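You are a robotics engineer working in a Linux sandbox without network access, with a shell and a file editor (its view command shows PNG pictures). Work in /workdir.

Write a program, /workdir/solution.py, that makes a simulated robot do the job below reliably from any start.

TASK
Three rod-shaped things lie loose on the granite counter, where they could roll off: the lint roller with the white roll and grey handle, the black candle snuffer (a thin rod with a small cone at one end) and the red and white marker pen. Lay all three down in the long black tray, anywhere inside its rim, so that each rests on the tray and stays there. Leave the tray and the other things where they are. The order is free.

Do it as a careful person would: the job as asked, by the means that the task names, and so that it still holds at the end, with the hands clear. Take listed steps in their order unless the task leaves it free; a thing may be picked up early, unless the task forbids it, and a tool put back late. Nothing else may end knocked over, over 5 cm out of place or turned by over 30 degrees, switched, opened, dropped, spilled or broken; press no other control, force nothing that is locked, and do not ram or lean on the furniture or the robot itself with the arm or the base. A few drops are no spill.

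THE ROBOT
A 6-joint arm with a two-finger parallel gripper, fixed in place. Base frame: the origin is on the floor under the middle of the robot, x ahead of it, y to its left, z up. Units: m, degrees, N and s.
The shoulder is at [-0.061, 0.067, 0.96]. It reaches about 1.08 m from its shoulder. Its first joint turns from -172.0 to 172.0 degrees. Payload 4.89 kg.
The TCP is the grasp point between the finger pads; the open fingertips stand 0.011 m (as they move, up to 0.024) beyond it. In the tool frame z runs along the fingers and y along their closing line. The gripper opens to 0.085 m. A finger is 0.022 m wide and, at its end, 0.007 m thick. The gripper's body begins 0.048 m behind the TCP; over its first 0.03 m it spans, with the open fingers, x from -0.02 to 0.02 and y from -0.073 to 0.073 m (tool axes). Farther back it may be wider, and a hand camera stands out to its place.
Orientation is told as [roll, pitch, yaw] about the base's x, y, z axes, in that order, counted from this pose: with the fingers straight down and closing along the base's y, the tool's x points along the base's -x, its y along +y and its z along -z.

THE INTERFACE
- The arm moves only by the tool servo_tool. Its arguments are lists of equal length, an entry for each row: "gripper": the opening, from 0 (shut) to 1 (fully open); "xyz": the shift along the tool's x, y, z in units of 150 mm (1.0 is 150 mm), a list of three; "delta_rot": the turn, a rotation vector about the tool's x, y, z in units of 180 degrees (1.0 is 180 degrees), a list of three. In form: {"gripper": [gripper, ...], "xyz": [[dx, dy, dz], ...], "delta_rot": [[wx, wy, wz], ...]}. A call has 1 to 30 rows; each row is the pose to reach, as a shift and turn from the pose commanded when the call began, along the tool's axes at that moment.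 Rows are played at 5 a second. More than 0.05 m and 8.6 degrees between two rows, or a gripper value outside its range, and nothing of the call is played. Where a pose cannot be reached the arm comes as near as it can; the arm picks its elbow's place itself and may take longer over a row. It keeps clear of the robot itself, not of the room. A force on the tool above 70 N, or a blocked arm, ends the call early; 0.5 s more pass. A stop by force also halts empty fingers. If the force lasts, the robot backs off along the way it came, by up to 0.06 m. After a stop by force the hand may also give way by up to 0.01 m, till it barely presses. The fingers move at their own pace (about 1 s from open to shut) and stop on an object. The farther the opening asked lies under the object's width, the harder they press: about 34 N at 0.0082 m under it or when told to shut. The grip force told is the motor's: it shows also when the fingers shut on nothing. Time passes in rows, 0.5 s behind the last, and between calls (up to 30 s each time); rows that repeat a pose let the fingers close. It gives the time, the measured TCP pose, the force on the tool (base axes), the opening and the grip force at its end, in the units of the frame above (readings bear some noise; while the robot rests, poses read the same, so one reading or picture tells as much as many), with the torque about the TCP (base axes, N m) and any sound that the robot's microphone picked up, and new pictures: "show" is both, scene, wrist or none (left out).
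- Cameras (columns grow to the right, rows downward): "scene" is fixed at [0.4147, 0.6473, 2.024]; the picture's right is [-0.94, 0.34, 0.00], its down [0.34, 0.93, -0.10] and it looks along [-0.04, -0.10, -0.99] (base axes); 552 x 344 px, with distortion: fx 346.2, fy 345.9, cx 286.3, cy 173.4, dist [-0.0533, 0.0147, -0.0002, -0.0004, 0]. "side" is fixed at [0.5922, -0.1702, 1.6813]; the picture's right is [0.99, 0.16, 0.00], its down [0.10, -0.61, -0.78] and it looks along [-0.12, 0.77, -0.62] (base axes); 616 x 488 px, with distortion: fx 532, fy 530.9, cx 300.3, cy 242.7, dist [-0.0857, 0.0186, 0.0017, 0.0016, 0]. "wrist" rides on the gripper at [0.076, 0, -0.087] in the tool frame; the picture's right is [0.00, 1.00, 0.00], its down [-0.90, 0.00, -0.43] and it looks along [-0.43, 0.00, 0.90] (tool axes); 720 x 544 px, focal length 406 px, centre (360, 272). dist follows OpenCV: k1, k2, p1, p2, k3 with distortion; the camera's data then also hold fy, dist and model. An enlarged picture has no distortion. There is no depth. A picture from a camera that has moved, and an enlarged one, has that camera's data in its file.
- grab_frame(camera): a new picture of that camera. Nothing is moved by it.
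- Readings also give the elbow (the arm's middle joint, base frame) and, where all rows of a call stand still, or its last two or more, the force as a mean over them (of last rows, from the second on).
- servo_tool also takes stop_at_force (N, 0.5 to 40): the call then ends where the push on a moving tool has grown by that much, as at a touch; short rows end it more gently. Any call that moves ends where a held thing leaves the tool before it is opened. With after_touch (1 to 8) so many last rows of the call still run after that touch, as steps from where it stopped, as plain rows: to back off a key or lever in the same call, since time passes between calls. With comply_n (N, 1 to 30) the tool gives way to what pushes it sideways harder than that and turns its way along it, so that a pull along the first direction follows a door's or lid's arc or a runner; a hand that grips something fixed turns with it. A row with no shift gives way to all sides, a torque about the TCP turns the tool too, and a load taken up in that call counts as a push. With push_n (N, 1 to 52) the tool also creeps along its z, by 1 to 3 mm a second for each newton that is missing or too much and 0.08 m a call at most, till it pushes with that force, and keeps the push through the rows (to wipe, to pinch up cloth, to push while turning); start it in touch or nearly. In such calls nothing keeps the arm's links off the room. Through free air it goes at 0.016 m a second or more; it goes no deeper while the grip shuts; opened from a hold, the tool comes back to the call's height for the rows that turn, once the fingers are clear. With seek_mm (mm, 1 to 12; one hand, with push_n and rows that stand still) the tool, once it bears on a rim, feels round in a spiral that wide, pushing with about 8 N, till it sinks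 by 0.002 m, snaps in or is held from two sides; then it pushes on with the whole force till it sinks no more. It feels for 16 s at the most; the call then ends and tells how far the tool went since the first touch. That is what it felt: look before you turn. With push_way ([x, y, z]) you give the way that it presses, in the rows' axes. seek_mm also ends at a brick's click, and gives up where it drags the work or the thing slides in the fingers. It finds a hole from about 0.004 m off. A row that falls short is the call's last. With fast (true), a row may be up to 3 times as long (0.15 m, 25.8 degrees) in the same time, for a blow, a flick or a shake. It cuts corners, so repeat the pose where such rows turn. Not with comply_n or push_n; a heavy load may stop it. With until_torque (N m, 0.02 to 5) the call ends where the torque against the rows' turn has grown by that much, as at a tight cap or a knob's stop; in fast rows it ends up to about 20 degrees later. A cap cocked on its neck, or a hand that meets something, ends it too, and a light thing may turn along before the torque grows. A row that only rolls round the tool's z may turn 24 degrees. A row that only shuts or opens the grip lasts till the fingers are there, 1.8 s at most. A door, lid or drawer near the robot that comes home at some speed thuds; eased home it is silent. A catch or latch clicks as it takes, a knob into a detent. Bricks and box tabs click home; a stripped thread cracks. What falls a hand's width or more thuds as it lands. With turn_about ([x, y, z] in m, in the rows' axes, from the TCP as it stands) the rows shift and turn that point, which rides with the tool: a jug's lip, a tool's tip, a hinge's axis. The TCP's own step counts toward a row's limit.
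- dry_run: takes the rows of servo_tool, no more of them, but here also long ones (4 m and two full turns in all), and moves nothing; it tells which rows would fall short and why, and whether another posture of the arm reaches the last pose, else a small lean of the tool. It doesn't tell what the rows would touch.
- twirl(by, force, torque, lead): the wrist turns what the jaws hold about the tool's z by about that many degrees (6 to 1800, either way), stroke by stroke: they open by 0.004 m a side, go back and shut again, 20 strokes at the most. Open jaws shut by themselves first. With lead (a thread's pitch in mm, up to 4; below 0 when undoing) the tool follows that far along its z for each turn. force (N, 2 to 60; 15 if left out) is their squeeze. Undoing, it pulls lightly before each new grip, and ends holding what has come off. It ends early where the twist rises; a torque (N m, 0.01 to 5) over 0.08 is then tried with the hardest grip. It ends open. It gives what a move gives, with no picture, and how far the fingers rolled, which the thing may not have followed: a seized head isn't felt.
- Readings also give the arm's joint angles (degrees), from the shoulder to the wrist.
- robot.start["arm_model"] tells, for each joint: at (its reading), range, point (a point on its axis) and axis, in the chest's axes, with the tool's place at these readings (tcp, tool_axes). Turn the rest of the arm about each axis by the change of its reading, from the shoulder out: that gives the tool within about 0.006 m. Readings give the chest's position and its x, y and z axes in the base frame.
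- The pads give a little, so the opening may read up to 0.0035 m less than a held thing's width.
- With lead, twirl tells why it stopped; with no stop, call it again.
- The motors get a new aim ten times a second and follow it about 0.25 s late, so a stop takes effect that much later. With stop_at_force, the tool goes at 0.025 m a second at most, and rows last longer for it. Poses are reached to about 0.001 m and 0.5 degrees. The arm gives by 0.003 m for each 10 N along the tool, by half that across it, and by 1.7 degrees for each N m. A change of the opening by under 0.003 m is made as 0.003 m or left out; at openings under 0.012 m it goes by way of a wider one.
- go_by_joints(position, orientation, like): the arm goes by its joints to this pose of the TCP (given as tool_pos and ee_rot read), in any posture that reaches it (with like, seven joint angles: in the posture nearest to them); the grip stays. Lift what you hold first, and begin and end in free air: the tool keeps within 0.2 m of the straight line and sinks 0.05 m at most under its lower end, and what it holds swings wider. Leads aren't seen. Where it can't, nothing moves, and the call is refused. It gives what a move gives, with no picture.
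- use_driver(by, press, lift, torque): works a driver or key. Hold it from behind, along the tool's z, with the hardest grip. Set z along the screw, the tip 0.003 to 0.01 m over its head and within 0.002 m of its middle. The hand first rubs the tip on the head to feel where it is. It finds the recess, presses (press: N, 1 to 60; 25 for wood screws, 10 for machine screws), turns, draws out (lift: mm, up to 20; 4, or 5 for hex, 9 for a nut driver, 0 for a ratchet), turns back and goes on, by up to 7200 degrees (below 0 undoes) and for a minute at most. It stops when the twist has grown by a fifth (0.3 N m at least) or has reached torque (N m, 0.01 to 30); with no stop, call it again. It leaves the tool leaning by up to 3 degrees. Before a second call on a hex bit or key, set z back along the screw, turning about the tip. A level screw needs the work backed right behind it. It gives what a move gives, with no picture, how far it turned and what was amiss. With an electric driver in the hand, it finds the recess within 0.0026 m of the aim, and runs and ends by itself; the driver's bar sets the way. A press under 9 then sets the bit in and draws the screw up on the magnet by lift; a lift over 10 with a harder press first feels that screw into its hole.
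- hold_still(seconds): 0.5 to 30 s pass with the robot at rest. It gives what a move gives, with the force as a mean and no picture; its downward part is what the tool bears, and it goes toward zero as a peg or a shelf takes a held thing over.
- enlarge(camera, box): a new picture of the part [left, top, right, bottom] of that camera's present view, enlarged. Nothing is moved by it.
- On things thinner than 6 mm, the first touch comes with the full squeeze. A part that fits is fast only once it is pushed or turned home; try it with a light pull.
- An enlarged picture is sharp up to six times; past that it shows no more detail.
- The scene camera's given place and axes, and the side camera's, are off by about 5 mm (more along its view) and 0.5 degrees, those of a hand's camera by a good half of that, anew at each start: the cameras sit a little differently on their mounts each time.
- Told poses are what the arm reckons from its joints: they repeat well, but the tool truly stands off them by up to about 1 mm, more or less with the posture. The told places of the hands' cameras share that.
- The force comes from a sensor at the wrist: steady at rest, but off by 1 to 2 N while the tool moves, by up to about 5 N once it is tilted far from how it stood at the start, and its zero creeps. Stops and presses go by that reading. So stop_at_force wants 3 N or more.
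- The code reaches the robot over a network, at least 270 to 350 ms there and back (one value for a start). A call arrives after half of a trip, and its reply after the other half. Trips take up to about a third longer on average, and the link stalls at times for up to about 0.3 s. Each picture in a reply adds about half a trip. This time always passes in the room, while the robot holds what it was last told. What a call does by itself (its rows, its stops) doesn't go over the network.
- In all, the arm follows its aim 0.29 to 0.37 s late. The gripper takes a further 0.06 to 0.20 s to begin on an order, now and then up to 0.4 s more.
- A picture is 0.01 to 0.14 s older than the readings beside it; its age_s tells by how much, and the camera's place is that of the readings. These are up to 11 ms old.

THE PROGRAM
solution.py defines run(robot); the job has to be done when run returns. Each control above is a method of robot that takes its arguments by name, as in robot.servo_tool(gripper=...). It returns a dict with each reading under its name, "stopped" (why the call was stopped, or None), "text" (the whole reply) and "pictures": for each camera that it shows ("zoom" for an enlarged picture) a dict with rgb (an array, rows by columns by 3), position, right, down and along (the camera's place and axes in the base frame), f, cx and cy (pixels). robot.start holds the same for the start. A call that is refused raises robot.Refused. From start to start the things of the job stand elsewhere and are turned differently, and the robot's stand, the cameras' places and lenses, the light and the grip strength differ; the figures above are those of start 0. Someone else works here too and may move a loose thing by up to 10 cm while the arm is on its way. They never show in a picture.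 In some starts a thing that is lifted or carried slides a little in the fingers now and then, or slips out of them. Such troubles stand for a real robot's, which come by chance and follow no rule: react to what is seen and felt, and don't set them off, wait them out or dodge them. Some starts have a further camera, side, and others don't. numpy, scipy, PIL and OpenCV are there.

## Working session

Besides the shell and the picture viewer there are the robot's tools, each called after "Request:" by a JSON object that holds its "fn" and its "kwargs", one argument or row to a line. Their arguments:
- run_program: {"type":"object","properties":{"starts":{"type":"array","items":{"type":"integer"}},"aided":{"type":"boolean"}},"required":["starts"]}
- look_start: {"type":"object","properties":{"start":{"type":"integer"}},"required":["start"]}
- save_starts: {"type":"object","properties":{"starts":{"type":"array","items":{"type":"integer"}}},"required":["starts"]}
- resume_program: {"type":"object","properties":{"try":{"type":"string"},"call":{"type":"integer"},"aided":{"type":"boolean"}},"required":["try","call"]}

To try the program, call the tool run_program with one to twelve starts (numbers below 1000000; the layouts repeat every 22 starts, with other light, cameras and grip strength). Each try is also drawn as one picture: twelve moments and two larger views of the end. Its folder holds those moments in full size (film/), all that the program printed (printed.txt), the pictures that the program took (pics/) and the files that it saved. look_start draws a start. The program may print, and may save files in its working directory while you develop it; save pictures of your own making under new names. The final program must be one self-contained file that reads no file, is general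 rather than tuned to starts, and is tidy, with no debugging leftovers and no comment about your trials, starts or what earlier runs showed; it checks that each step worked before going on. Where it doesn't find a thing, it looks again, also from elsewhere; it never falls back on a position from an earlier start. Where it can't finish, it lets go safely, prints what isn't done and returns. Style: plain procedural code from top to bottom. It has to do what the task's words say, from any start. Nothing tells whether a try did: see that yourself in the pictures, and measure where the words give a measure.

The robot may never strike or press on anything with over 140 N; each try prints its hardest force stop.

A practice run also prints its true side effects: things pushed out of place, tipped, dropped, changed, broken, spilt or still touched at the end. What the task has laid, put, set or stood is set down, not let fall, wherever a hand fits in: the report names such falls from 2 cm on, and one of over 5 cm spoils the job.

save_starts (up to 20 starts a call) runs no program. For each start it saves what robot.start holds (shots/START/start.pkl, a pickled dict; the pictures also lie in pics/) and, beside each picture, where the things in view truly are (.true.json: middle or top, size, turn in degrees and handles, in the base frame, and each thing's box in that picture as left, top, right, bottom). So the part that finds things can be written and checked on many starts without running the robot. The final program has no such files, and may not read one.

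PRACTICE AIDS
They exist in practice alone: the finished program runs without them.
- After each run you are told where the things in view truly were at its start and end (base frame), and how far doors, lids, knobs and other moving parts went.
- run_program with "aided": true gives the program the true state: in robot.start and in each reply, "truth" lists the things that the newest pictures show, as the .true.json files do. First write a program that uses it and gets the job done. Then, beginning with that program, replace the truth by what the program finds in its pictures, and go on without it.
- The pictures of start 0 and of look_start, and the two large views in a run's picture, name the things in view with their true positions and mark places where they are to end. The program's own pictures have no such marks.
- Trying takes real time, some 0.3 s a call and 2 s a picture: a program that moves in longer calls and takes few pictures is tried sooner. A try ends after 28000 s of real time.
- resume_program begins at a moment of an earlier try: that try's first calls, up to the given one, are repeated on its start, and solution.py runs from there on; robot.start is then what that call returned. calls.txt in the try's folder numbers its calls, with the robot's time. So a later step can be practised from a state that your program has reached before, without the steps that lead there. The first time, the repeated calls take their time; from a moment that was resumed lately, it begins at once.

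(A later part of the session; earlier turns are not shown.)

Request:
{"fn": "run_program", "kwargs": {
  "starts": [1,2,4,6,7,8,10,11,12,13]
}}

```text
start 1: the program ran to its end; ended at 188 s after 74 calls; force stops 0; side effects: none; picture: runs/010_start1/film.png
truly, at the start (base frame, m): candle snuffer middle [0.371, 0.675, 0.956], turned -45.0 degrees; black tray top [0.722, 0.339, 0.938], turned -45.0 degrees; lint roller middle [0.548, 0.726, 0.96], turned 153.0 degrees; marker pen middle [0.508, 0.553, 0.943], turned 3.0 degrees; long black tray middle [0.722, 0.339, 0.945], turned -45.0 degrees; pottery penguin middle [0.778, 0.421, 0.994], turned -75.0 degrees
truly, at the end (base frame, m): candle snuffer middle [0.79, 0.315, 0.96], turned -48.0 degrees; black tray top [0.722, 0.339, 0.938], turned -45.0 degrees; lint roller middle [0.683, 0.381, 0.964], turned 138.0 degrees; marker pen middle [0.784, 0.251, 0.947], turned -39.0 degrees; long black tray middle [0.722, 0.339, 0.945], turned -45.0 degrees; pottery penguin middle [0.778, 0.421, 0.994], turned -75.0 degrees
The marker pen lies in the tray.
The candle snuffer lies in the tray.
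The lint roller lies in the tray.

start 2: the program ran to its end; ended at 190 s after 76 calls; force stops 0; side effects: none; picture: runs/010_start2/film.png
truly, at the start (base frame, m): candle snuffer middle [0.381, 0.666, 0.956], turned -45.0 degrees; black tray top [0.732, 0.329, 0.938], turned -45.0 degrees; lint roller middle [0.524, 0.678, 0.96], turned -45.0 degrees; marker pen middle [0.565, 0.523, 0.943], turned 45.0 degrees
truly, at the end (base frame, m): candle snuffer middle [0.801, 0.305, 0.96], turned -48.0 degrees; black tray top [0.732, 0.329, 0.938], turned -45.0 degrees; lint roller middle [0.692, 0.37, 0.964], turned 139.0 degrees; marker pen middle [0.794, 0.242, 0.947], turned -39.0 degrees; long black tray middle [0.732, 0.329, 0.945], turned -45.0 degrees; pottery penguin middle [0.788, 0.411, 0.994], turned -75.0 degrees
The marker pen lies in the tray.
The candle snuffer lies in the tray.
The lint roller lies in the tray.

start 4: the program ran to its end; ended at 180 s after 73 calls; force stops 0; side effects: none; picture: runs/010_start4/film.png
truly, at the start (base frame, m): candle snuffer middle [0.378, 0.767, 0.956], turned -41.0 degrees; black tray top [0.754, 0.448, 0.938], turned -45.0 degrees; lint roller middle [0.546, 0.798, 0.96], turned -45.0 degrees; marker pen middle [0.516, 0.625, 0.943], turned 125.0 degrees
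truly, at the end (base frame, m): candle snuffer middle [0.819, 0.428, 0.96], turned -48.0 degrees; black tray top [0.754, 0.448, 0.938], turned -45.0 degrees; lint roller middle [0.718, 0.495, 0.964], turned 135.0 degrees; marker pen middle [0.817, 0.363, 0.947], turned 141.0 degrees; long black tray middle [0.754, 0.448, 0.945], turned -45.0 degrees; pottery penguin middle [0.809, 0.531, 0.994], turned -75.0 degrees
The marker pen lies in the tray.
The candle snuffer lies in the tray.
The lint roller lies in the tray.

start 6: the program ran to its end; ended at 185 s after 76 calls; force stops 0; side effects: none; picture: runs/010_start6/film.png
truly, at the start (base frame, m): candle snuffer middle [0.414, 0.598, 0.956], turned 143.0 degrees; black tray top [0.729, 0.332, 0.938], turned -45.0 degrees; lint roller middle [0.581, 0.67, 0.96], turned -149.0 degrees; marker pen middle [0.563, 0.526, 0.943], turned 45.0 degrees; long black tray middle [0.729, 0.332, 0.945], turned -45.0 degrees
truly, at the end (base frame, m): candle snuffer middle [0.796, 0.307, 0.96], turned -48.0 degrees; black tray top [0.729, 0.332, 0.938], turned -45.0 degrees; lint roller middle [0.689, 0.374, 0.964], turned 138.0 degrees; marker pen middle [0.791, 0.243, 0.947], turned -39.0 degrees; long black tray middle [0.729, 0.332, 0.945], turned -45.0 degrees; pottery penguin middle [0.785, 0.414, 0.994], turned -75.0 degrees
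The marker pen lies in the tray.
The candle snuffer lies in the tray.
The lint roller lies in the tray.

start 7: the program ran to its end; ended at 178 s after 72 calls; force stops 0; side effects: none; picture: runs/010_start7/film.png
truly, at the start (base frame, m): candle snuffer middle [0.387, 0.73, 0.956], turned -45.0 degrees; black tray top [0.738, 0.393, 0.938], turned -45.0 degrees; lint roller middle [0.511, 0.728, 0.96], turned 127.0 degrees; marker pen middle [0.522, 0.578, 0.943], turned 132.0 degrees
truly, at the end (base frame, m): candle snuffer middle [0.765, 0.327, 0.96], turned -42.0 degrees; black tray top [0.738, 0.393, 0.938], turned -45.0 degrees; lint roller middle [0.696, 0.435, 0.964], turned 132.0 degrees; marker pen middle [0.827, 0.335, 0.947], turned 129.0 degrees; long black tray middle [0.738, 0.393, 0.945], turned -45.0 degrees; pottery penguin middle [0.794, 0.476, 0.994], turned -75.0 degrees
The marker pen lies in the tray.
The candle snuffer lies in the tray.
The lint roller lies in the tray.

start 8: the program ran to its end; ended at 180 s after 74 calls; force stops 0; side effects: none; picture: runs/010_start8/film.png
truly, at the start (base frame, m): candle snuffer middle [0.353, 0.693, 0.956], turned -45.0 degrees; black tray top [0.704, 0.356, 0.938], turned -45.0 degrees; lint roller middle [0.525, 0.737, 0.96], turned 174.0 degrees; marker pen middle [0.503, 0.559, 0.943], turned -27.0 degrees; cookie tin lid middle [0.344, 0.788, 1.155], turned -45.0 degrees; tall cookie tin middle [0.344, 0.788, 1.048], turned -45.0 degrees
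truly, at the end (base frame, m): candle snuffer middle [0.772, 0.332, 0.96], turned -49.0 degrees; black tray top [0.704, 0.356, 0.938], turned -45.0 degrees; lint roller middle [0.666, 0.4, 0.964], turned 138.0 degrees; marker pen middle [0.765, 0.269, 0.947], turned -40.0 degrees; long black tray middle [0.704, 0.356, 0.945], turned -45.0 degrees; pottery penguin middle [0.761, 0.438, 0.994], turned -75.0 degrees
The marker pen lies in the tray.
The candle snuffer lies in the tray.
The lint roller lies in the tray.

start 10: the program ran to its end; ended at 196 s after 76 calls; force stops 0; side effects: none; picture: runs/010_start10/film.png
truly, at the start (base frame, m): candle snuffer middle [0.417, 0.7, 0.956], turned -45.0 degrees; black tray top [0.768, 0.363, 0.938], turned -45.0 degrees; lint roller middle [0.564, 0.725, 0.96], turned 177.0 degrees; marker pen middle [0.537, 0.545, 0.943], turned -52.0 degrees; cookie tin lid middle [0.407, 0.795, 1.155], turned -45.0 degrees
truly, at the end (base frame, m): candle snuffer middle [0.836, 0.34, 0.96], turned -48.0 degrees; black tray top [0.768, 0.363, 0.938], turned -45.0 degrees; lint roller middle [0.729, 0.407, 0.964], turned 138.0 degrees; marker pen middle [0.83, 0.277, 0.947], turned -39.0 degrees; long black tray middle [0.768, 0.363, 0.945], turned -45.0 degrees; pottery penguin middle [0.824, 0.446, 0.994], turned -75.0 degrees
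The marker pen lies in the tray.
The candle snuffer lies in the tray.
The lint roller lies in the tray.

start 11: the program ran to its end; ended at 190 s after 74 calls; force stops 0; side effects: none; picture: runs/010_start11/film.png
truly, at the start (base frame, m): candle snuffer middle [0.507, 0.662, 0.956], turned -127.0 degrees; black tray top [0.822, 0.309, 0.938], turned -45.0 degrees; lint roller middle [0.718, 0.652, 0.96], turned -132.0 degrees; marker pen middle [0.596, 0.496, 0.943], turned -173.0 degrees; cookie tin lid middle [0.462, 0.74, 1.155], turned -45.0 degrees; tall cookie tin middle [0.462, 0.74, 1.048], turned -45.0 degrees
truly, at the end (base frame, m): candle snuffer middle [0.825, 0.266, 0.96], turned -42.0 degrees; black tray top [0.822, 0.309, 0.938], turned -45.0 degrees; lint roller middle [0.782, 0.352, 0.964], turned 132.0 degrees; marker pen middle [0.911, 0.25, 0.947], turned 132.0 degrees; long black tray middle [0.822, 0.309, 0.945], turned -45.0 degrees; pottery penguin middle [0.878, 0.392, 0.994], turned -75.0 degrees
The marker pen lies in the tray.
The candle snuffer lies in the tray.
The lint roller lies in the tray.

start 12: the program ran to its end; ended at 183 s after 73 calls; force stops 0; side effects: none; picture: runs/010_start12/film.png
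truly, at the start (base frame, m): candle snuffer middle [0.298, 0.717, 0.956], turned -37.0 degrees; black tray top [0.632, 0.429, 0.938], turned -45.0 degrees; lint roller middle [0.424, 0.778, 0.96], turned -45.0 degrees; marker pen middle [0.466, 0.623, 0.943], turned 45.0 degrees; left stocking holder middle [0.732, -0.102, 0.893], turned -45.0 degrees; long black tray middle [0.632, 0.429, 0.945], turned -45.0 degrees
truly, at the end (base frame, m): candle snuffer middle [0.697, 0.41, 0.96], turned -48.0 degrees; black tray top [0.632, 0.429, 0.938], turned -45.0 degrees; lint roller middle [0.593, 0.471, 0.964], turned 138.0 degrees; marker pen middle [0.694, 0.342, 0.947], turned -39.0 degrees; long black tray middle [0.632, 0.429, 0.945], turned -45.0 degrees; pottery penguin middle [0.688, 0.511, 0.994], turned -75.0 degrees
The marker pen lies in the tray.
The candle snuffer lies in the tray.
The lint roller lies in the tray.

start 13: the program ran to its end; ended at 233 s after 91 calls; force stops 0; side effects: none; picture: runs/010_start13/film.png
truly, at the start (base frame, m): candle snuffer middle [0.373, 0.708, 0.956], turned -49.0 degrees; black tray top [0.689, 0.442, 0.938], turned -45.0 degrees; lint roller middle [0.478, 0.785, 0.96], turned -31.0 degrees; marker pen middle [0.523, 0.636, 0.943], turned 45.0 degrees
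truly, at the end (base frame, m): candle snuffer middle [0.757, 0.416, 0.96], turned -48.0 degrees; black tray top [0.689, 0.442, 0.938], turned -45.0 degrees; lint roller middle [0.648, 0.482, 0.964], turned 138.0 degrees; marker pen middle [0.752, 0.353, 0.947], turned -39.0 degrees; long black tray middle [0.689, 0.442, 0.945], turned -45.0 degrees; pottery penguin middle [0.746, 0.524, 0.994], turned -75.0 degrees
The marker pen lies in the tray.
The candle snuffer lies in the tray.
The lint roller lies in the tray.
```

```bash
cd /workdir && export OMP_NUM_THREADS=1 OPENBLAS_NUM_THREADS=1 && ls && cat build.sh && cat summ.py && python summ.py 010
```

```text
build.sh
data.py
dev.py
m1.py
m2.py
m3.py
mont.py
pics
q1.py
q10.py
q11.py
q2.py
q3.py
q4.py
q5.py
q6.py
q7.py
q8.py
q9.py
rl.py
runs
shots
solution.py
src
src_v1
src_v2
src_v3
start0
summ.py
t_plan.py
t_see.py
v
w1.py
w10.py
w11.py
w12.py
w13.py
w14.py
w15.py
w16.py
w17.py
w18.py
w19.py
w2.py
w20.py
w21.py
w22.py
w23.py
w24.py
w25.py
w26.py
w27.py
w28.py
w29.py
w3.py
w30.py
w31.py
w32.py
w33.py
w4.py
w5.py
w6.py
w7.py
w8.py
w9.py
#!/bin/bash
cd /workdir
( for f in a_head b_geom c_see d_plan e_move f_job "$@"; do cat src/$f.py; [ $f != a_head ] && echo; done ) > solution.py
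python -c "import ast;ast.parse(open('solution.py').read())" && wc -l solution.py
import sys,glob,re
for d in sorted(glob.glob(f'runs/{sys.argv[1]}_start*'),key=lambda d:int(d.split('start')[1])):
    T=open(d+'/trace.txt').read().splitlines(); print('==',d)
    for i,l in enumerate(T):
        if ('-> False' in l and ('unchanged' in l or 'set_down' in l)) or 'put_back' in l or ('stopped' in l and 'set_down  -> True' not in T[min(i+1,len(T)-1)]) or ('survey' in l and (len(sys.argv)>2 or int(re.search(r'pics (\d+)-(\d+)',l)[2])-int(re.search(r'pics (\d+)-(\d+)',l)[1])!=5)):
            print(l.split('| gap')[0][:420])
        elif 'stopped' in l:
            z=float(l.split('short by')[1].strip(' []').split()[-1])
            if not -0.016<z<-0.008: print('   set down off by',round(-z-.012,4),T[i+2].split('->')[0])
    S=[l for l in T if 'survey' in l]
    sc={}
    for l in S:
        for n,v in re.findall(r'(\w{4}) (\d\.\d\d)',l.split('scores')[1].split('|')[0]): sc[n]=min(sc.get(n,1),float(v))
    mg=[float(b)-float(a) for l in T if 'unchanged' in l and '-> True' in l for n,a,b in re.findall(r'(\w{4}) (-?\d\.\d\d)/(\d\.\d\d)',l) if n==l.split('unchanged ')[1][:4]]
    mo=[float(b)-float(a) for l in T if 'unchanged' in l and '-> True' in l for n,a,b in re.findall(r'(\w{4}) (-?\d\.\d\d)/(\d\.\d\d)',l) if n!=l.split('unchanged ')[1][:4]]
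    print('   surveys',len(S),'min scores',sc,f'margins {max(mg):.2f} {max(mo):.2f}')
== runs/010_start1
   surveys 2 min scores {'cook': 0.48, 'peng': 0.4, 'tray': 0.66, 'mark': 0.72, 'cand': 0.63, 'lint': 0.7} margins 0.02 0.06
== runs/010_start2
   surveys 2 min scores {'cook': 0.54, 'peng': 0.41, 'tray': 0.66, 'mark': 0.72, 'cand': 0.64, 'lint': 0.72} margins 0.05 0.06
== runs/010_start4
   set down off by 0.0078   [158.0] unchanged lint roller 
   surveys 2 min scores {'cook': 0.46, 'peng': 0.37, 'tray': 0.59, 'mark': 0.61, 'cand': 0.56, 'lint': 0.62} margins 0.01 0.09
== runs/010_start6
   surveys 2 min scores {'cook': 0.54, 'peng': 0.39, 'tray': 0.63, 'mark': 0.7, 'cand': 0.61, 'lint': 0.62} margins 0.08 0.08
== runs/010_start7
   surveys 2 min scores {'cook': 0.55, 'peng': 0.39, 'tray': 0.63, 'mark': 0.66, 'cand': 0.58, 'lint': 0.72} margins 0.05 0.11
== runs/010_start8
   surveys 2 min scores {'cook': 0.54, 'peng': 0.38, 'tray': 0.63, 'mark': 0.71, 'cand': 0.61, 'lint': 0.69} margins 0.06 0.08
== runs/010_start10
   surveys 2 min scores {'cook': 0.48, 'peng': 0.35, 'tray': 0.61, 'mark': 0.69, 'cand': 0.59, 'lint': 0.68} margins 0.06 0.06
== runs/010_start11
   surveys 2 min scores {'cook': 0.59, 'peng': 0.41, 'tray': 0.61, 'mark': 0.61, 'cand': 0.5, 'lint': 0.54} margins 0.04 0.08
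== runs/010_start12
   set down off by -0.0068   [111.8] unchanged candle snuffer 
   surveys 2 min scores {'cook': 0.42, 'peng': 0.39, 'tray': 0.65, 'mark': 0.67, 'cand': 0.6, 'lint': 0.66} margins 0.12 0.09
== runs/010_start13
  [92.0] unchanged candle snuffer -> False pic 11 cook 0.20/0.20 peng 0.20/0.20 tray 0.20/0.23 mark 0.20/0.20 cand 0.11/0.28 
   surveys 3 min scores {'cook': 0.46, 'peng': 0.36, 'tray': 0.63, 'mark': 0.67, 'cand': 0.58, 'lint': 0.65} margins 0.09 0.10
```

```bash
cd /workdir && cat src/a_head.py src/b_geom.py src/c_see.py
```

```text
"""Lay the lint roller, the candle snuffer and the marker pen in the long black tray.

Lengths are in metres and angles in radians, in the base frame.
The place of a thing is (x, y, z, yaw, tilt, roll about its length).
The pose of the hand is (x, y, z, yaw, roll, pitch): the fingers start straight down and are
turned about the vertical, then about the line across the jaws, then about their closing line.
A grip is (spot along the thing, yaw of the hand against the thing, roll, pitch, set-back of the
TCP behind the thing's axis).
"""
import itertools

import cv2
import numpy as np
from scipy.optimize import least_squares
from scipy.spatial.transform import Rotation

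DEG = np.pi / 180
UP = np.array([0.0, 0.0, 1.0])

# ---------------------------------------------------------------- sizes

FINGERS_DOWN = np.diag([-1.0, 1.0, -1.0])
FULL_GAP = 0.085
SHOULDER = np.array([0.06, 0.0, 0.96])
UPPER_ARM, FOREARM, WRIST_LINK, WRIST_SIDE, ARM_SIDE, HAND_LENGTH = 0.425, 0.392, 0.1, 0.127, 0.134, 0.242

COUNTER_Z = 0.934
TRAY_FLOOR = 0.004
TRAY_RIM = 0.022
TRAY_OUTER = np.array([0.2, 0.06])
TRAY_INNER = np.array([0.193, 0.053])

# The counter's frame lies on its front edge, in the middle of the bay under the shelf; y runs to the back.
SLAB, BAY, POST, SIDE_WALL = 0.028, 0.271, 0.043, 0.584
SHELF_FRONT, SHELF_TOP, BACK_WALL = 0.204, 0.378, 0.509
# The room that the furniture takes up, as boxes (x0, x1, y0, y1, z0, z1) in that frame.
FURNITURE = [(-1.0, 1.0, 0.0, 0.6, -0.9, -0.015),
             (-1.0, 1.0, SHELF_FRONT, 0.6, 0.335, 1.2),
             (-1.0, -BAY, SHELF_FRONT, 0.6, 0.0, 1.2),
             (BAY, BAY + 0.06, SHELF_FRONT, 0.6, 0.0, 1.2),
             (BAY, 1.0, SHELF_FRONT, 0.6, 0.3, 1.2),
             (SIDE_WALL - 0.07, 1.0, SHELF_FRONT, 0.6, 0.0, 1.2),
             (-1.0, 1.0, BACK_WALL, 0.6, 0.0, 1.2),
             (SIDE_WALL, 1.0, -0.27, 0.6, -0.9, 1.2),
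             (-1.0, -0.455, 0.02, 0.6, 0.0, 1.2)]

# The round parts of each thing: the colour, then the outline as points (along, height, radius).
PARTS = {
    "marker pen": [("red", (-0.0675, 0.0, 0.008), (-0.06, 0.0, 0.008)),
                   ("pale", (-0.06, 0.0, 0.0085), (0.019, 0.0, 0.0085)),
                   ("red", (0.019, 0.0, 0.0095), (0.0675, 0.0, 0.009))],
    "lint roller": [("pale", (-0.107, 0.0, 0.011), (-0.077, 0.0, 0.0155), (-0.023, 0.0, 0.011), (0.008, 0.0, 0.014)),
                    ("pale", (0.008, 0.0, 0.026), (0.1085, 0.0, 0.026))],
    "candle snuffer": [("dark", (-0.11, 0.001, 0.0042), (-0.0605, 0.0, 0.0042)),
                       ("dark", (-0.0605, 0.0, 0.0021), (0.0635, 0.0, 0.0021), (0.089, -0.0055, 0.0021)),
                       ("dark", (0.0895, -0.008, 0.004), (0.0885, -0.025, 0.0135), (0.0845, -0.048, 0.016))],
    "cookie tin": [("red", (0.0, 0.001, 0.037), (0.0, 0.012, 0.037)),
                   ("green", (0.0, 0.012, 0.037), (0.0, 0.183, 0.038)),
                   ("red", (0.0, 0.183, 0.038), (0.0, 0.231, 0.04))],
    "penguin": [("glaze", (0.0, 0.014, 0.026), (0.0, 0.042, 0.033), (0.0, 0.079, 0.021)),
                ("red", (0.0, 0.081, 0.022), (0.0, 0.085, 0.022)),
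                ("glaze", (0.0, 0.094, 0.02), (0.0, 0.105, 0.02))],
}
RODS = ["marker pen", "candle snuffer", "lint roller"]
ROUND = ["marker pen", "lint roller"]
# The room that a standing thing takes up, as cylinders (radius, bottom, top).
STANDING = {"cookie tin": [(0.039, 0.0, 0.19), (0.042, 0.19, 0.231)],
            "penguin": [(0.038, 0.0, 0.07), (0.03, 0.07, 0.121)]}
# The ways in which a rod rests on level ground: (height of its origin, tilt, roll).
RESTS = {"marker pen": [(0.009, 0.0, 0.0)],
         "lint roller": [(0.0255, 0.0, 0.0)],
         "candle snuffer": [(0.028, -12.6 * DEG, 0.0), (0.004, 0.0, 110 * DEG), (0.004, 0.0, -110 * DEG)]}

# Middle and spread of (log green, log red/green, log green/blue), counted from the granite's.
GRANITE = np.array([3.95, 0.44, 0.58])
COLOURS = {"granite": ((0.1, 0.0, 0.0), (0.33, 0.1, 0.15)),
           "wood": ((0.85, 0.09, 0.24), (0.33, 0.1, 0.2)),
           "pale": ((1.1, -0.33, -0.47), (0.45, 0.13, 0.16)),
           "glaze": ((0.05, -0.3, -0.42), (0.35, 0.12, 0.15)),
           "black": ((-0.6, -0.1, -0.22), (0.35, 0.17, 0.22)),
           "red": ((0.0, 0.65, -0.38), (0.55, 0.25, 0.25)),
           "green": ((0.0, -0.55, 0.0), (0.45, 0.15, 0.2))}
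CHANNELS = [*COLOURS, "dark", "edge"]
EDGE = CHANNELS.index("edge")
UNSEEN = 0.2
# The likeness from which a thing counts as found.
FOUND = {"counter": 0.33, "tray": 0.4, "cookie tin": 0.22, "penguin": 0.25,
         "marker pen": 0.36, "lint roller": 0.36, "candle snuffer": 0.42}
SURE = 0.55
# The steps of a fit: (how blurred the pictures are, how many places are kept).
STAGES = [(0.008, 40), (0.004, 20), (0.002, 6), (0.001, 2)]

# The spots along each rod where it may be held, the best first.
SPOTS = {"marker pen": [0.0, -0.018, 0.018, -0.036, 0.036],
         "lint roller": [0.03, 0.05, 0.07, -0.02, -0.045],
         "candle snuffer": [0.015, 0.035, -0.01, -0.035, -0.075]}

TIP_CLEARANCE = 0.0015
LEAST_ROOM = 0.002
AMPLE_ROOM = 0.015
HOVER = 0.09
ROLLS = np.arange(-42, 43, 7) * DEG
PITCHES = np.arange(-40, 41, 10) * DEG
CARRY_HEIGHTS = (0.04, 0.05, 0.068, 0.095, 0.135)
NO_WAY = 50.0
ROUNDS = 15

# Poses of the hand to look from, in the counter's frame: (x, y, height, yaw, pitch), angles in degrees.
LOOKOUTS = [(0.12, -0.03, 0.28, 0, -20), (-0.14, -0.03, 0.28, 0, -20), (0.02, -0.01, 0.27, -55, -10),
            (0.16, -0.01, 0.27, 55, -10), (0.35, -0.01, 0.26, 0, -10)]
FURTHER_LOOKOUTS = [(0.3, 0.02, 0.2, -35, 0), (0.1, 0.1, 0.2, 0, -25), (-0.1, 0.0, 0.28, 45, -20),
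                    (-0.26, -0.06, 0.27, 10, -15)]
# The yaws and pitches from which to look at one thing more closely.
CLOSER_LOOKS = [(80, -10), (30, 10), (0, -30), (-30, 10), (-80, -10)]

# ---------------------------------------------------------------- geometry


def wrap(angle):
    return (angle + np.pi) % (2 * np.pi) - np.pi


def unit(vectors):
    return vectors / np.maximum(np.linalg.norm(vectors, axis=-1, keepdims=True), 1e-9)


def axes_of(places):
    return Rotation.from_euler("ZYX", places[..., 3:]).as_matrix()


def turned(places, vectors):
    """Vectors (m, 3) of a thing's own frame, in the base frame for the place or each of the places."""
    return np.asarray(vectors, float) @ axes_of(places).swapaxes(-1, -2)


def placed(places, points):
    return places[..., None, :3] + turned(places, points)


def local(place, points):
    return (points - place[:3]) @ axes_of(place)


def tool_axes(poses):
    return Rotation.from_euler("ZXY", poses[..., 3:]).as_matrix() @ FINGERS_DOWN


def backed_off(poses, distance):
    moved = np.array(poses)
    moved[..., :3] -= distance * tool_axes(poses)[..., 2]
    return moved


def raised(poses, height):
    return poses + np.array([0, 0, height, 0, 0, 0])


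def pieces_of(*parts):
    """The straight pieces of the parts, as (start, end, start radius, end radius) in the thing's frame."""
    return [(np.array([start[0], 0, start[1]]), np.array([end[0], 0, end[1]]), start[2], end[2])
            for _, *outline in parts for start, end in zip(outline, outline[1:])]


def balls_of(name):
    """Rows (x, y, z, radius) that fill the thing, in its own frame."""
    rows = []
    for start, end, first, last in pieces_of(*PARTS[name]):
        length = np.linalg.norm(end - start)
        inset = min(0.6 * min(first, last) / length, 0.5)
        for share in np.linspace(inset, 1 - min(0.6 * last / length, 0.5), int(length / 0.016) + 2):
            rows.append([*(start + share * (end - start)), first + share * (last - first)])
    return np.array(rows)


def axis_at(name, spot):
    """The point on the rod's axis at this spot, the axis' direction and the radius there."""
    for start, end, first, last in pieces_of(*PARTS[name]):
        if spot <= end[0]:
            share = (spot - start[0]) / (end[0] - start[0])
            return start + share * (end - start), unit(end - start), first + share * (last - first)


def spread_over(frame, xs, ys, yaws, rest=(0, 0, 0)):
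    """Places at all these coordinates and yaws of the frame, resting on it in this way."""
    x, y, yaw = np.reshape(np.meshgrid(xs, ys, yaws), (3, -1))
    return np.c_[placed(frame, np.c_[x, y, 0 * x + rest[0]]), frame[3] + yaw, np.tile(rest[1:], (len(x), 1))]


def nearest_rest(name, place):
    return min(RESTS[name], key=lambda rest: abs(wrap(rest[2] - place[5])))


def ground_under(world, places):
    """The height of the counter or of the tray's floor under each of the places."""
    over_tray = "tray" in world and (abs(local(world["tray"], places[..., :3])[..., :2]) < TRAY_OUTER).all(-1)
    return COUNTER_Z + TRAY_FLOOR * over_tray


def lies_in_tray(world, name):
    """Whether the rod rests on the tray's floor, all of it inside the rim."""
    if name not in world or "tray" not in world:
        return False
    place, balls = world[name], balls_of(name)
    height, tilt, _ = nearest_rest(name, place)
    inside = abs(local(world["tray"], placed(place, balls[:, :3]))[:, :2]) + 0.5 * balls[:, 3:] < TRAY_INNER
    return inside.all() and place[2] - height < COUNTER_Z + TRAY_FLOOR + 0.005 and abs(place[4] - tilt) < 4 * DEG


# ---------------------------------------------------------------- room to move
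# An obstacle is an upright prism: (x, y, yaw, half length, half width, rounding, bottom, top).


def box_prisms(place, boxes):
    rows = []
    for x0, x1, y0, y1, z0, z1 in boxes:
        x, y, z = placed(place, [[(x0 + x1) / 2, (y0 + y1) / 2, 0]])[0]
        rows.append([x, y, place[3], (x1 - x0) / 2, (y1 - y0) / 2, 0, z + z0, z + z1])
    return rows


def prisms_of(name, place):
    if name == "counter":
        return box_prisms(place, FURNITURE)
    if name == "tray":
        (a, b), (c, d) = TRAY_OUTER, TRAY_INNER
        walls = [(-a, a, d, b), (-a, a, -b, -d), (c, a, -b, b), (-a, -c, -b, b)]
        corners = [(*sorted([i * (c - 0.005), i * a]), *sorted([j * (d - 0.005), j * b]))
                   for i in (-1, 1) for j in (-1, 1)]
        return box_prisms(place, [(*wall, 0, TRAY_RIM) for wall in walls + corners])
    if name in STANDING:
        return [[*place[:2], 0, 0, 0, radius, COUNTER_Z + bottom, COUNTER_Z + top]
                for radius, bottom, top in STANDING[name]]
    rows = []
    for start, end, first, last in pieces_of(*PARTS[name]):
        (x0, y0, z0), (x1, y1, z1) = placed(place, [start, end])
        radius, length = max(first, last), np.hypot(x1 - x0, y1 - y0)
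        if length > abs(z1 - z0):
            shape = [length / 2, radius, 0, COUNTER_Z, max(z0, z1) + radius]
        else:
            shape = [0, 0, radius, COUNTER_Z, max(z0, z1) + first]
        rows.append([(x0 + x1) / 2, (y0 + y1) / 2, np.arctan2(y1 - y0, x1 - x0), *shape])
    return rows


def obstacles(world, without=()):
    return [row for name, place in world.items() if name not in without for row in prisms_of(name, place)]


def room(balls, prisms):
    """The least distance between the balls (n, m, 4) and the prisms, for each of the n cases."""
    x, y, z, radius = np.moveaxis(balls.astype(np.float32), -1, 0).copy()
    least = np.full(x.shape, 1.0, np.float32)
    for px, py, yaw, length, width, rounding, bottom, top in np.array(prisms, np.float32):
        cos, sin = np.cos(yaw), np.sin(yaw)
        along = np.maximum(abs((x - px) * cos + (y - py) * sin) - length, 0)
        across = np.maximum(abs((y - py) * cos - (x - px) * sin) - width, 0)
        flat = np.maximum(np.sqrt(along ** 2 + across ** 2) - rounding, 0)
        high = np.maximum(np.maximum(bottom - z, z - top), 0)
        np.minimum(least, flat ** 2 + high ** 2, out=least)
    return (np.sqrt(least) - radius).min(-1)


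def tip_depth(gap):
    """How far the fingertips stand beyond the TCP at this opening."""
    return 0.024 - 0.013 * ((gap - 0.009) / 0.076) ** 2


def tip_drop(poses, gap):
    """How far the lowest corner of the fingertips lies under the TCP."""
    x, y, z = tool_axes(poses)[..., 2, :].T
    return 0.011 * abs(x) + (gap / 2 + 0.007) * abs(y) - tip_depth(gap) * z


def finger_balls(gap):
    """Rows (x, y, z, radius) that cover the fingers, in the tool frame."""
    finger = [(0.007, 0.0035, 0.004, 0.0045), (0.0055, 0.006, 0.015, 0.007),
              (0.004, 0.008, 0.03, 0.009), (0.004, 0.016, 0.05, 0.017)]
    return np.array([[i * x, j * (gap / 2 + out), tip_depth(gap) - back, radius]
                     for x, out, back, radius in finger for i in (-1, 1) for j in (-1, 1)])


def hand_balls(gap):
    """Rows (x, y, z, radius) that cover the knuckles, the palm, the camera and the wrist."""
    knuckle = 0.032 + 0.5 * gap / 2
    return np.array([[0, knuckle, -0.055, 0.024], [0, -knuckle, -0.055, 0.024],
                     [0, 0.046, -0.085, 0.026], [0, -0.046, -0.085, 0.026], [0, 0, -0.08, 0.04],
                     [0.081, 0, -0.097, 0.032], [0.05, 0, -0.105, 0.02], [-0.04, 0, -0.11, 0.024],
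                     *[[0, 0, -back, 0.05] for back in (0.115, 0.15, 0.185, 0.22, 0.25, 0.27)]])


def on_hand(poses, balls):
    centres = poses[:, None, :3] + balls[:, :3] @ tool_axes(poses).transpose(0, 2, 1)
    return np.concatenate([centres, np.broadcast_to(balls[:, 3:], (len(poses), len(balls), 1))], -1)


def arm_at(poses):
    """Balls that cover the arm at these poses, and how well the joints stay inside their ranges."""
    axes = tool_axes(poses)
    wrist = poses[:, :3] - HAND_LENGTH * axes[..., 2]
    x, y, _ = (wrist - SHOULDER).T
    bearing = np.arctan2(y, x) - np.arcsin(np.minimum(ARM_SIDE / np.hypot(x, y), 1))
    left = np.stack([-np.sin(bearing), np.cos(bearing), 0 * bearing], -1)
    link = unit(np.cross(axes[..., 2], left))
    bend = wrist - WRIST_LINK * link
    end = bend - WRIST_SIDE * left
    span = np.linalg.norm(end - SHOULDER, axis=-1, keepdims=True)
    out = (end - SHOULDER) / span
    along = np.minimum((span ** 2 + UPPER_ARM ** 2 - FOREARM ** 2) / (2 * span), UPPER_ARM)
    elbow = SHOULDER + along * out + np.sqrt(UPPER_ARM ** 2 - along ** 2) * np.cross(out, left)
    centres = [wrist - 0.05 * link, bend, bend - 0.025 * link, bend - 0.06 * left, end, end - 0.025 * left]
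    centres += [end + share * (elbow - end) for share in (0.15, 0.3, 0.5, 0.75)]
    balls = np.concatenate([np.stack(centres, 1), np.full((len(poses), len(centres), 1), 0.055)], -1)
    twist = np.arctan2((link * axes[..., 1]).sum(-1), -(link * axes[..., 0]).sum(-1))
    twist = wrap(twist - bearing + poses[:, 3]) + bearing - poses[:, 3]
    slack = np.minimum(0.5 * (UPPER_ARM + FOREARM - 0.005 - span[:, 0]), 0.05 * (165 * DEG - abs(twist)))
    return balls, slack


def robot_room(poses, gap, prisms, load=None):
    """The room that the robot has at each pose; load holds the balls of what it carries."""
    arm, slack = arm_at(poses)
    hand = np.vstack([finger_balls(gap), hand_balls(gap)] + ([] if load is None else [load]))
    return np.minimum(room(np.concatenate([on_hand(poses, hand), arm], 1), prisms), slack)


def tightness(distance):
    """A cost that is zero with ample room and grows as the room shrinks."""
    return 4 * np.maximum(1 - distance / AMPLE_ROOM, 0) ** 2

# ---------------------------------------------------------------- seeing
# A view is a camera's place and lens with maps of its picture at several scales. The channels of
# a map are: the likelihood of each colour, the doubled direction of the edges, and what is unhidden.
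# A probe is a spot on a thing where a colour or an edge shows: (point, axis, radius, angle round the
# axis, whether the edge runs round the axis rather than along it, channel).


def camera_of(picture, mount=np.zeros(6)):
    """The picture's camera, corrected by the shift and turn with which it sits on its mount."""
    axes = np.array([picture["right"], picture["down"], picture["along"]]).T
    return {"position": picture["position"] + axes @ mount[:3],
            "axes": axes @ Rotation.from_rotvec(mount[3:]).as_matrix(),
            "f": picture["f"], "centre": np.array([picture["cx"], picture["cy"]])}


def project(camera, points):
    seen = (points - camera["position"]) @ camera["axes"]
    return seen[..., :2] / np.maximum(seen[..., 2:], 0.01) * camera["f"] + camera["centre"]


def onto_counter(camera, pixels):
    rays = np.c_[(pixels - camera["centre"]) / camera["f"], np.ones(len(pixels))] @ camera["axes"].T
    return camera["position"] + rays * (COUNTER_Z - camera["position"][2]) / rays[:, 2:]


def log_colours(picture):
    rgb = np.asarray(picture["rgb"], np.float32)
    if picture.get("dist") is not None:
        lens = [np.array([[picture["f"], 0, picture["cx"]], [0, fy, picture["cy"]], [0, 0, 1]])
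                for fy in (picture["fy"], picture["f"])]
        rgb = cv2.undistort(rgb, lens[0], np.array(picture["dist"]), None, lens[1])
    return np.log(cv2.GaussianBlur(rgb, (0, 0), 0.9) + 10)


def shades(logs):
    return np.stack([logs[..., 1], logs[..., 0] - logs[..., 1], logs[..., 1] - logs[..., 2]], -1)


def hand_mask(camera, pose, gap, load, shape):
    """One where the picture is clear of the fingers and of what they hold, else zero."""
    mask, axes = np.ones(shape, np.float32), tool_axes(pose)
    finger = [(-0.001, tip_depth(gap) + 0.002), (0.011, tip_depth(gap)), (-0.001, -0.07), (0.06, -0.06)]
    bodies = [[[x, side * (gap / 2 + out), z] for x in (-0.014, 0.014) for out, z in finger] for side in (-1, 1)]
    bodies += [ball[:3] + (ball[3] + 0.01) * np.vstack([np.eye(3), -np.eye(3)]) for ball in load]
    for corners in bodies:
        cv2.fillConvexPoly(mask, cv2.convexHull(project(camera, pose[:3] + corners @ axes.T).astype(np.int32)), 0)
    return mask


def view_of(picture, mount=np.zeros(6), load=()):
    camera, logs = camera_of(picture, mount), log_colours(picture)
    shade = shades(logs) - np.float32(GRANITE)
    shade[..., 1] = np.minimum(shade[..., 1], COLOURS["red"][0][1])
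    odds = np.stack([np.exp(-0.5 * (((shade - np.float32(middle)) / np.float32(spread)) ** 2).sum(-1))
                     for middle, spread in COLOURS.values()], -1)
    dx, dy = (cv2.Sobel(logs, cv2.CV_32F, *order, scale=1 / 8) for order in ((1, 0), (0, 1)))
    thin = cv2.Canny((1000 * dx).astype(np.int16), (1000 * dy).astype(np.int16), 15, 15, L2gradient=True) > 0
    xx, xy, yy = (dx * dx).mean(-1), (dx * dy).mean(-1), (dy * dy).mean(-1)
    edges = np.stack([yy - xx, -2 * xy], -1) * (thin / (xx + yy + 0.05 ** 2))[..., None]
    clear = np.ones(thin.shape, np.float32)
    if "pose" in picture:
        clear = hand_mask(camera, picture["pose"], picture["gap"], load, thin.shape)
    around = cv2.medianBlur((40 * logs[..., 0]).astype(np.uint8), 91) / np.float32(40)
    odds /= odds.sum(-1, keepdims=True) + 0.005
    dark = np.clip((around - logs[..., 0]) / 0.3, 0, 1) + odds[..., CHANNELS.index("black")] + odds[..., CHANNELS.index("glaze")]
    level = np.dstack([odds, np.minimum(dark, 1), edges, np.ones_like(clear)]) * clear[..., None]
    maps = []
    for scale in range(5):
        maps.append(cv2.GaussianBlur(level, (0, 0), 1.0))
        maps[-1][..., EDGE:EDGE + 2] *= 2.5 * 1.6 ** scale
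        maps[-1][[0, -1]], maps[-1][:, [0, -1]] = 0, 0
        level = cv2.pyrDown(level)
    return dict(camera, maps=maps)


def line_probes(start, end, shows, spacing, radii=(0, 0), angle=0):
    """Probes along a line, or along a round piece at this angle from the side that faces the camera."""
    start, end = np.array(start, float), np.array(end, float)
    count = int(np.linalg.norm(end - start) / spacing) + 1
    shares = (np.arange(count) + 0.5) / count
    return [[*(start + share * (end - start)), *unit(end - start), radius, angle, 0, CHANNELS.index(shows)]
            for share, radius in zip(shares, np.interp(shares, (0, 1), radii))]


def ring_probes(centre, axis, radius, spacing):
    """Probes round the end of a round piece, on the side that faces the camera."""
    count = int(2.4 * radius / spacing) + 1
    return [[*centre, *axis, radius, angle, 1, EDGE] for angle in 1.2 * ((2 * np.arange(count) + 1) / count - 1)]


def counter_features(spacing):
    """The counter's front, the foot of the side wall, the front of the shelf and the two posts under it."""
    lines = [((-0.45, y, z), (SIDE_WALL, y, z), shows, 4 * spacing)
             for shows, y, z in (("edge", 0, 0), ("edge", 0, -SLAB), ("wood", -0.03, -SLAB),
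                                 ("granite", 0.015, 0), ("granite", 0.1, 0))]
    lines += [((SIDE_WALL + out, 0, 0), (SIDE_WALL + out, SHELF_FRONT, 0), shows, 2 * spacing)
              for shows, out in (("granite", -0.02), ("edge", 0), ("wood", 0.02))]
    lines += [((-BAY, SHELF_FRONT, SHELF_TOP), (BAY, SHELF_FRONT, SHELF_TOP), "edge", 3 * spacing)]
    lines += [((side * x, SHELF_FRONT, 0.05), (side * x, SHELF_FRONT, 0.45), shows, 2 * spacing)
              for side in (-1, 1) for shows, x in (("edge", BAY), ("wood", BAY + POST / 2), ("edge", BAY + POST))]
    return [line_probes(*line) for line in lines]


def tray_features(spacing):
    def sides(shows, out):
        x, y, z = *(TRAY_OUTER + out), TRAY_RIM
        return ([line_probes((0.02 - x, side, z), (x - 0.02, side, z), shows, 2 * spacing) for side in (-y, y)]
                + [line_probes((end, 0.02 - y, z), (end, y - 0.02, z), shows, spacing) for end in (-x, x)])

    return sides("edge", -0.001) + [sum(sides("dark", -0.008), []), sum(sides("granite", 0.012), [])]


def round_features(name, spacing):
    features, rings = [], []
    for part in PARTS[name]:
        pieces = pieces_of(part)
        for shows, angle in (("edge", 85 * DEG), (part[0], 30 * DEG)):
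            features.append([probe for start, end, *radii in pieces for side in (-1, 1)
                             for probe in line_probes(start, end, shows, spacing, radii, side * angle)])
        for piece, tip in ((pieces[0], 0), (pieces[-1], 1)):
            if piece[2 + tip] > 0.004:
                rings += ring_probes(piece[tip], unit(piece[1] - piece[0]), piece[2 + tip], spacing / 2)
    return features + [rings]


def probes_of(name, spacing):
    """The thing's probes, each with the number of the feature that it belongs to."""
    features = (counter_features(spacing) if name == "counter" else tray_features(spacing) if name == "tray"
                else round_features(name, spacing))
    return np.array([[*probe, number] for number, feature in enumerate(features) for probe in feature], np.float32)


def cross(a, b):
    return np.array([a[1] * b[2] - a[2] * b[1], a[2] * b[0] - a[0] * b[2], a[0] * b[1] - a[1] * b[0]])


def matches(probes, places, views, blur):
    """How well the probes match the views at each of the places: about 0 by chance and 1 at best."""
    radius, angle, ring, channel, feature = probes[:, 6:].T
    sin, cos, edge = np.sin(angle), np.cos(angle), channel == EDGE
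    axes = axes_of(places).astype(np.float32)
    found, seen = np.zeros((2, len(places), len(probes)), np.float32)
    for view in views:
        turn = (np.float32(view["axes"].T) @ axes).swapaxes(0, 1)
        origin = np.float32((places[:, :3] - view["position"]) @ view["axes"])
        point, axis = turn @ probes[:, :3].T + origin.T[..., None], turn @ probes[:, 3:6].T
        side = cross(axis, point)
        side /= np.sqrt((side * side).sum(0) + 1e-12)
        front = cross(axis, side)
        point += radius * sin * side + radius * cos * front
        u, v, _ = cross((1 - ring) * axis + ring * cos * side - ring * sin * front, point)
        pixel = np.linalg.norm(origin, axis=1).mean() / view["f"]
        scale = int(np.clip(round(np.log2(blur / pixel)), 0, len(view["maps"]) - 1))
        maps, centre = view["maps"][scale], np.float32(view["centre"] / 2 ** scale + 0.5)
        zoom = np.float32(view["f"] / 2 ** scale) / np.maximum(point[2], 0.001)
        column, row = (np.clip(point[i] * zoom + centre[i], 0, maps.shape[1 - i] - 1).astype(np.int32) for i in (0, 1))
        at, maps = (row * maps.shape[1] + column) * maps.shape[2], maps.ravel()
        value = maps[at + channel.astype(np.int32)]
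        along = (value * (v * v - u * u) - maps[at + EDGE + 1] * 2 * u * v) / (u * u + v * v + 1e-12)
        found += np.where(edge, np.minimum(along, 1), value)
        seen += maps[at + EDGE + 2]
    members = np.float32(feature[:, None] == np.unique(feature))
    return found @ members / members.sum(0), seen @ members / members.sum(0)


def likeness(probes, places, views, blur):
    found, seen = matches(probes, places, views, blur)
    return np.exp(np.log(np.maximum((found + 0.3 * UNSEEN) / (seen + 0.3), -0.03) + 0.08).mean(1)) - 0.08


def best_apart(places, scores, count, apart):
    """The best of the places, no two of them nearer to each other than this."""
    order, chosen = np.argsort(-scores)[:60 * count], []
    ends = placed(places[order], [[-0.08, 0, 0], [0.08, 0, 0.03]])
    free = np.ones(len(order), bool)
    while free.any() and len(chosen) < count:
        chosen.append(free.argmax())
        free &= np.linalg.norm(ends - ends[chosen[-1]], axis=-1).max(-1) > apart
    return places[order[chosen]]


def climb(name, places, views, stages, level=True):
    """Improve the places by ever smaller random steps; gives the best one and its likeness."""
    random = np.random.default_rng(0)
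    turn = 0 if name in STANDING else 12 if name in RODS else 4
    freedom = np.array([1, 1, 0, turn, 0, 0] if level else [1, 1, 0.7, turn, 8, 0 if name in ROUND else 35])
    for blur, count in stages:
        probes = probes_of(name, 0.006 + 1.5 * blur)
        places = best_apart(places, likeness(probes, places, views, blur), count, 2 * blur)
        for size in np.repeat([1.2, 0.7, 0.35], 1 if level else 3) * blur:
            steps = size * freedom * random.normal(size=(30, 6))
            steps[0] = 0
            tries = places[:, None] + steps
            scores = likeness(probes, tries.reshape(-1, 6), views, blur).reshape(len(places), -1)
            places = tries[np.arange(len(places)), scores.argmax(1)]
    return places[scores.max(1).argmax()], scores.max()


def search(name, places, views, blur):
    """The most promising of a great many places."""
    probes = probes_of(name, 0.03)
    scores = [likeness(probes, places[i:i + 500], views, blur) for i in range(0, len(places), 500)]
    return best_apart(places, np.concatenate(scores), 40, 0.02)


def likely_places(world, name, views, rest, blur):
    """The most promising places for the thing, resting in this way anywhere on the counter or in the tray."""
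    xs, ys = np.arange(-0.42, 0.56, 0.006 + blur), np.arange(0, 0.43, 0.006 + blur)
    yaws = [0] if name in STANDING else np.arange(0, 180 if name == "tray" else 360, 7.5) * DEG
    places = spread_over(world["counter"], xs, ys, yaws, rest)
    if name in RODS:
        places[:, 2] += ground_under(world, places) - COUNTER_Z
    return search(name, places, views, blur)


def locate(world, name, views):
    """The thing's place and its likeness there. A rod may also lie toppled, or lean on something."""
    rests = RESTS.get(name, [(0, 0, 0)])
    level, level_score = climb(name, likely_places(world, name, views, rests[0], 0.004), views, STAGES[1:])
    if name not in RODS:
        return level, level_score
    fits = [climb(name, level[None], views, STAGES, level=False)]
    for lift, rest in itertools.product((0.01, 0.022, 0), rests):
        if max(score for _, score in fits) < SURE:
            places = likely_places(world, name, views, np.add(rest, (lift, 0, 0)), 0.008)
            fits.append(climb(name, places, views, STAGES, level=False))
    place, score = max(fits, key=lambda fit: fit[1])
    return (place, score) if score > level_score + 0.05 else (level, level_score)


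def granite_pairs(pictures, counter):
    """For each two pictures, the pixels at which they show the same spots of the granite."""
    x, y = np.meshgrid(np.arange(-0.4, 0.55, 0.001), np.arange(0, 0.35, 0.001))
    grid = placed(counter, np.stack([x, y, 0 * x], -1))
    pixels = [np.float32(project(camera_of(picture), grid)) for picture in pictures]
    flats = [cv2.remap(log_colours(picture)[..., 0], at, None, cv2.INTER_CUBIC) for picture, at in zip(pictures, pixels)]
    flats = [flat - cv2.GaussianBlur(flat, (0, 0), 6) for flat in flats]
    for i, j in itertools.combinations(range(len(pictures)), 2):
        pairs = []
        for row, column in itertools.product(*(range(36, size - 36, 25) for size in x.shape)):
            patch = flats[i][row - 16:row + 17, column - 16:column + 17]
            if 0.03 < patch.std() < 0.3:
                match = cv2.matchTemplate(flats[j][row - 36:row + 37, column - 36:column + 37], patch, cv2.TM_CCOEFF_NORMED)
                _, best, _, (right, down) = cv2.minMaxLoc(match)
                if best > 0.85:
                    pairs.append([pixels[i][row, column], pixels[j][row + down - 20, column + right - 20]])
        if pairs:
            yield pictures[i], pictures[j], *np.swapaxes(pairs, 0, 1)


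def calibrate(pictures, counter):
    """How the hand's camera sits on its mount: so that all pictures agree on where the granite's spots are."""
    pairs = list(granite_pairs(pictures, counter))

    def misses(mount):
        apart = [onto_counter(camera_of(one, mount), here) - onto_counter(camera_of(other, mount), there)
                 for one, other, here, there in pairs]
        return np.concatenate([0.2 * mount] + [miss[:, :2].ravel() for miss in apart])

    return least_squares(misses, np.zeros(6), loss="cauchy", f_scale=0.0007, x_scale=0.003, gtol=None).x
```

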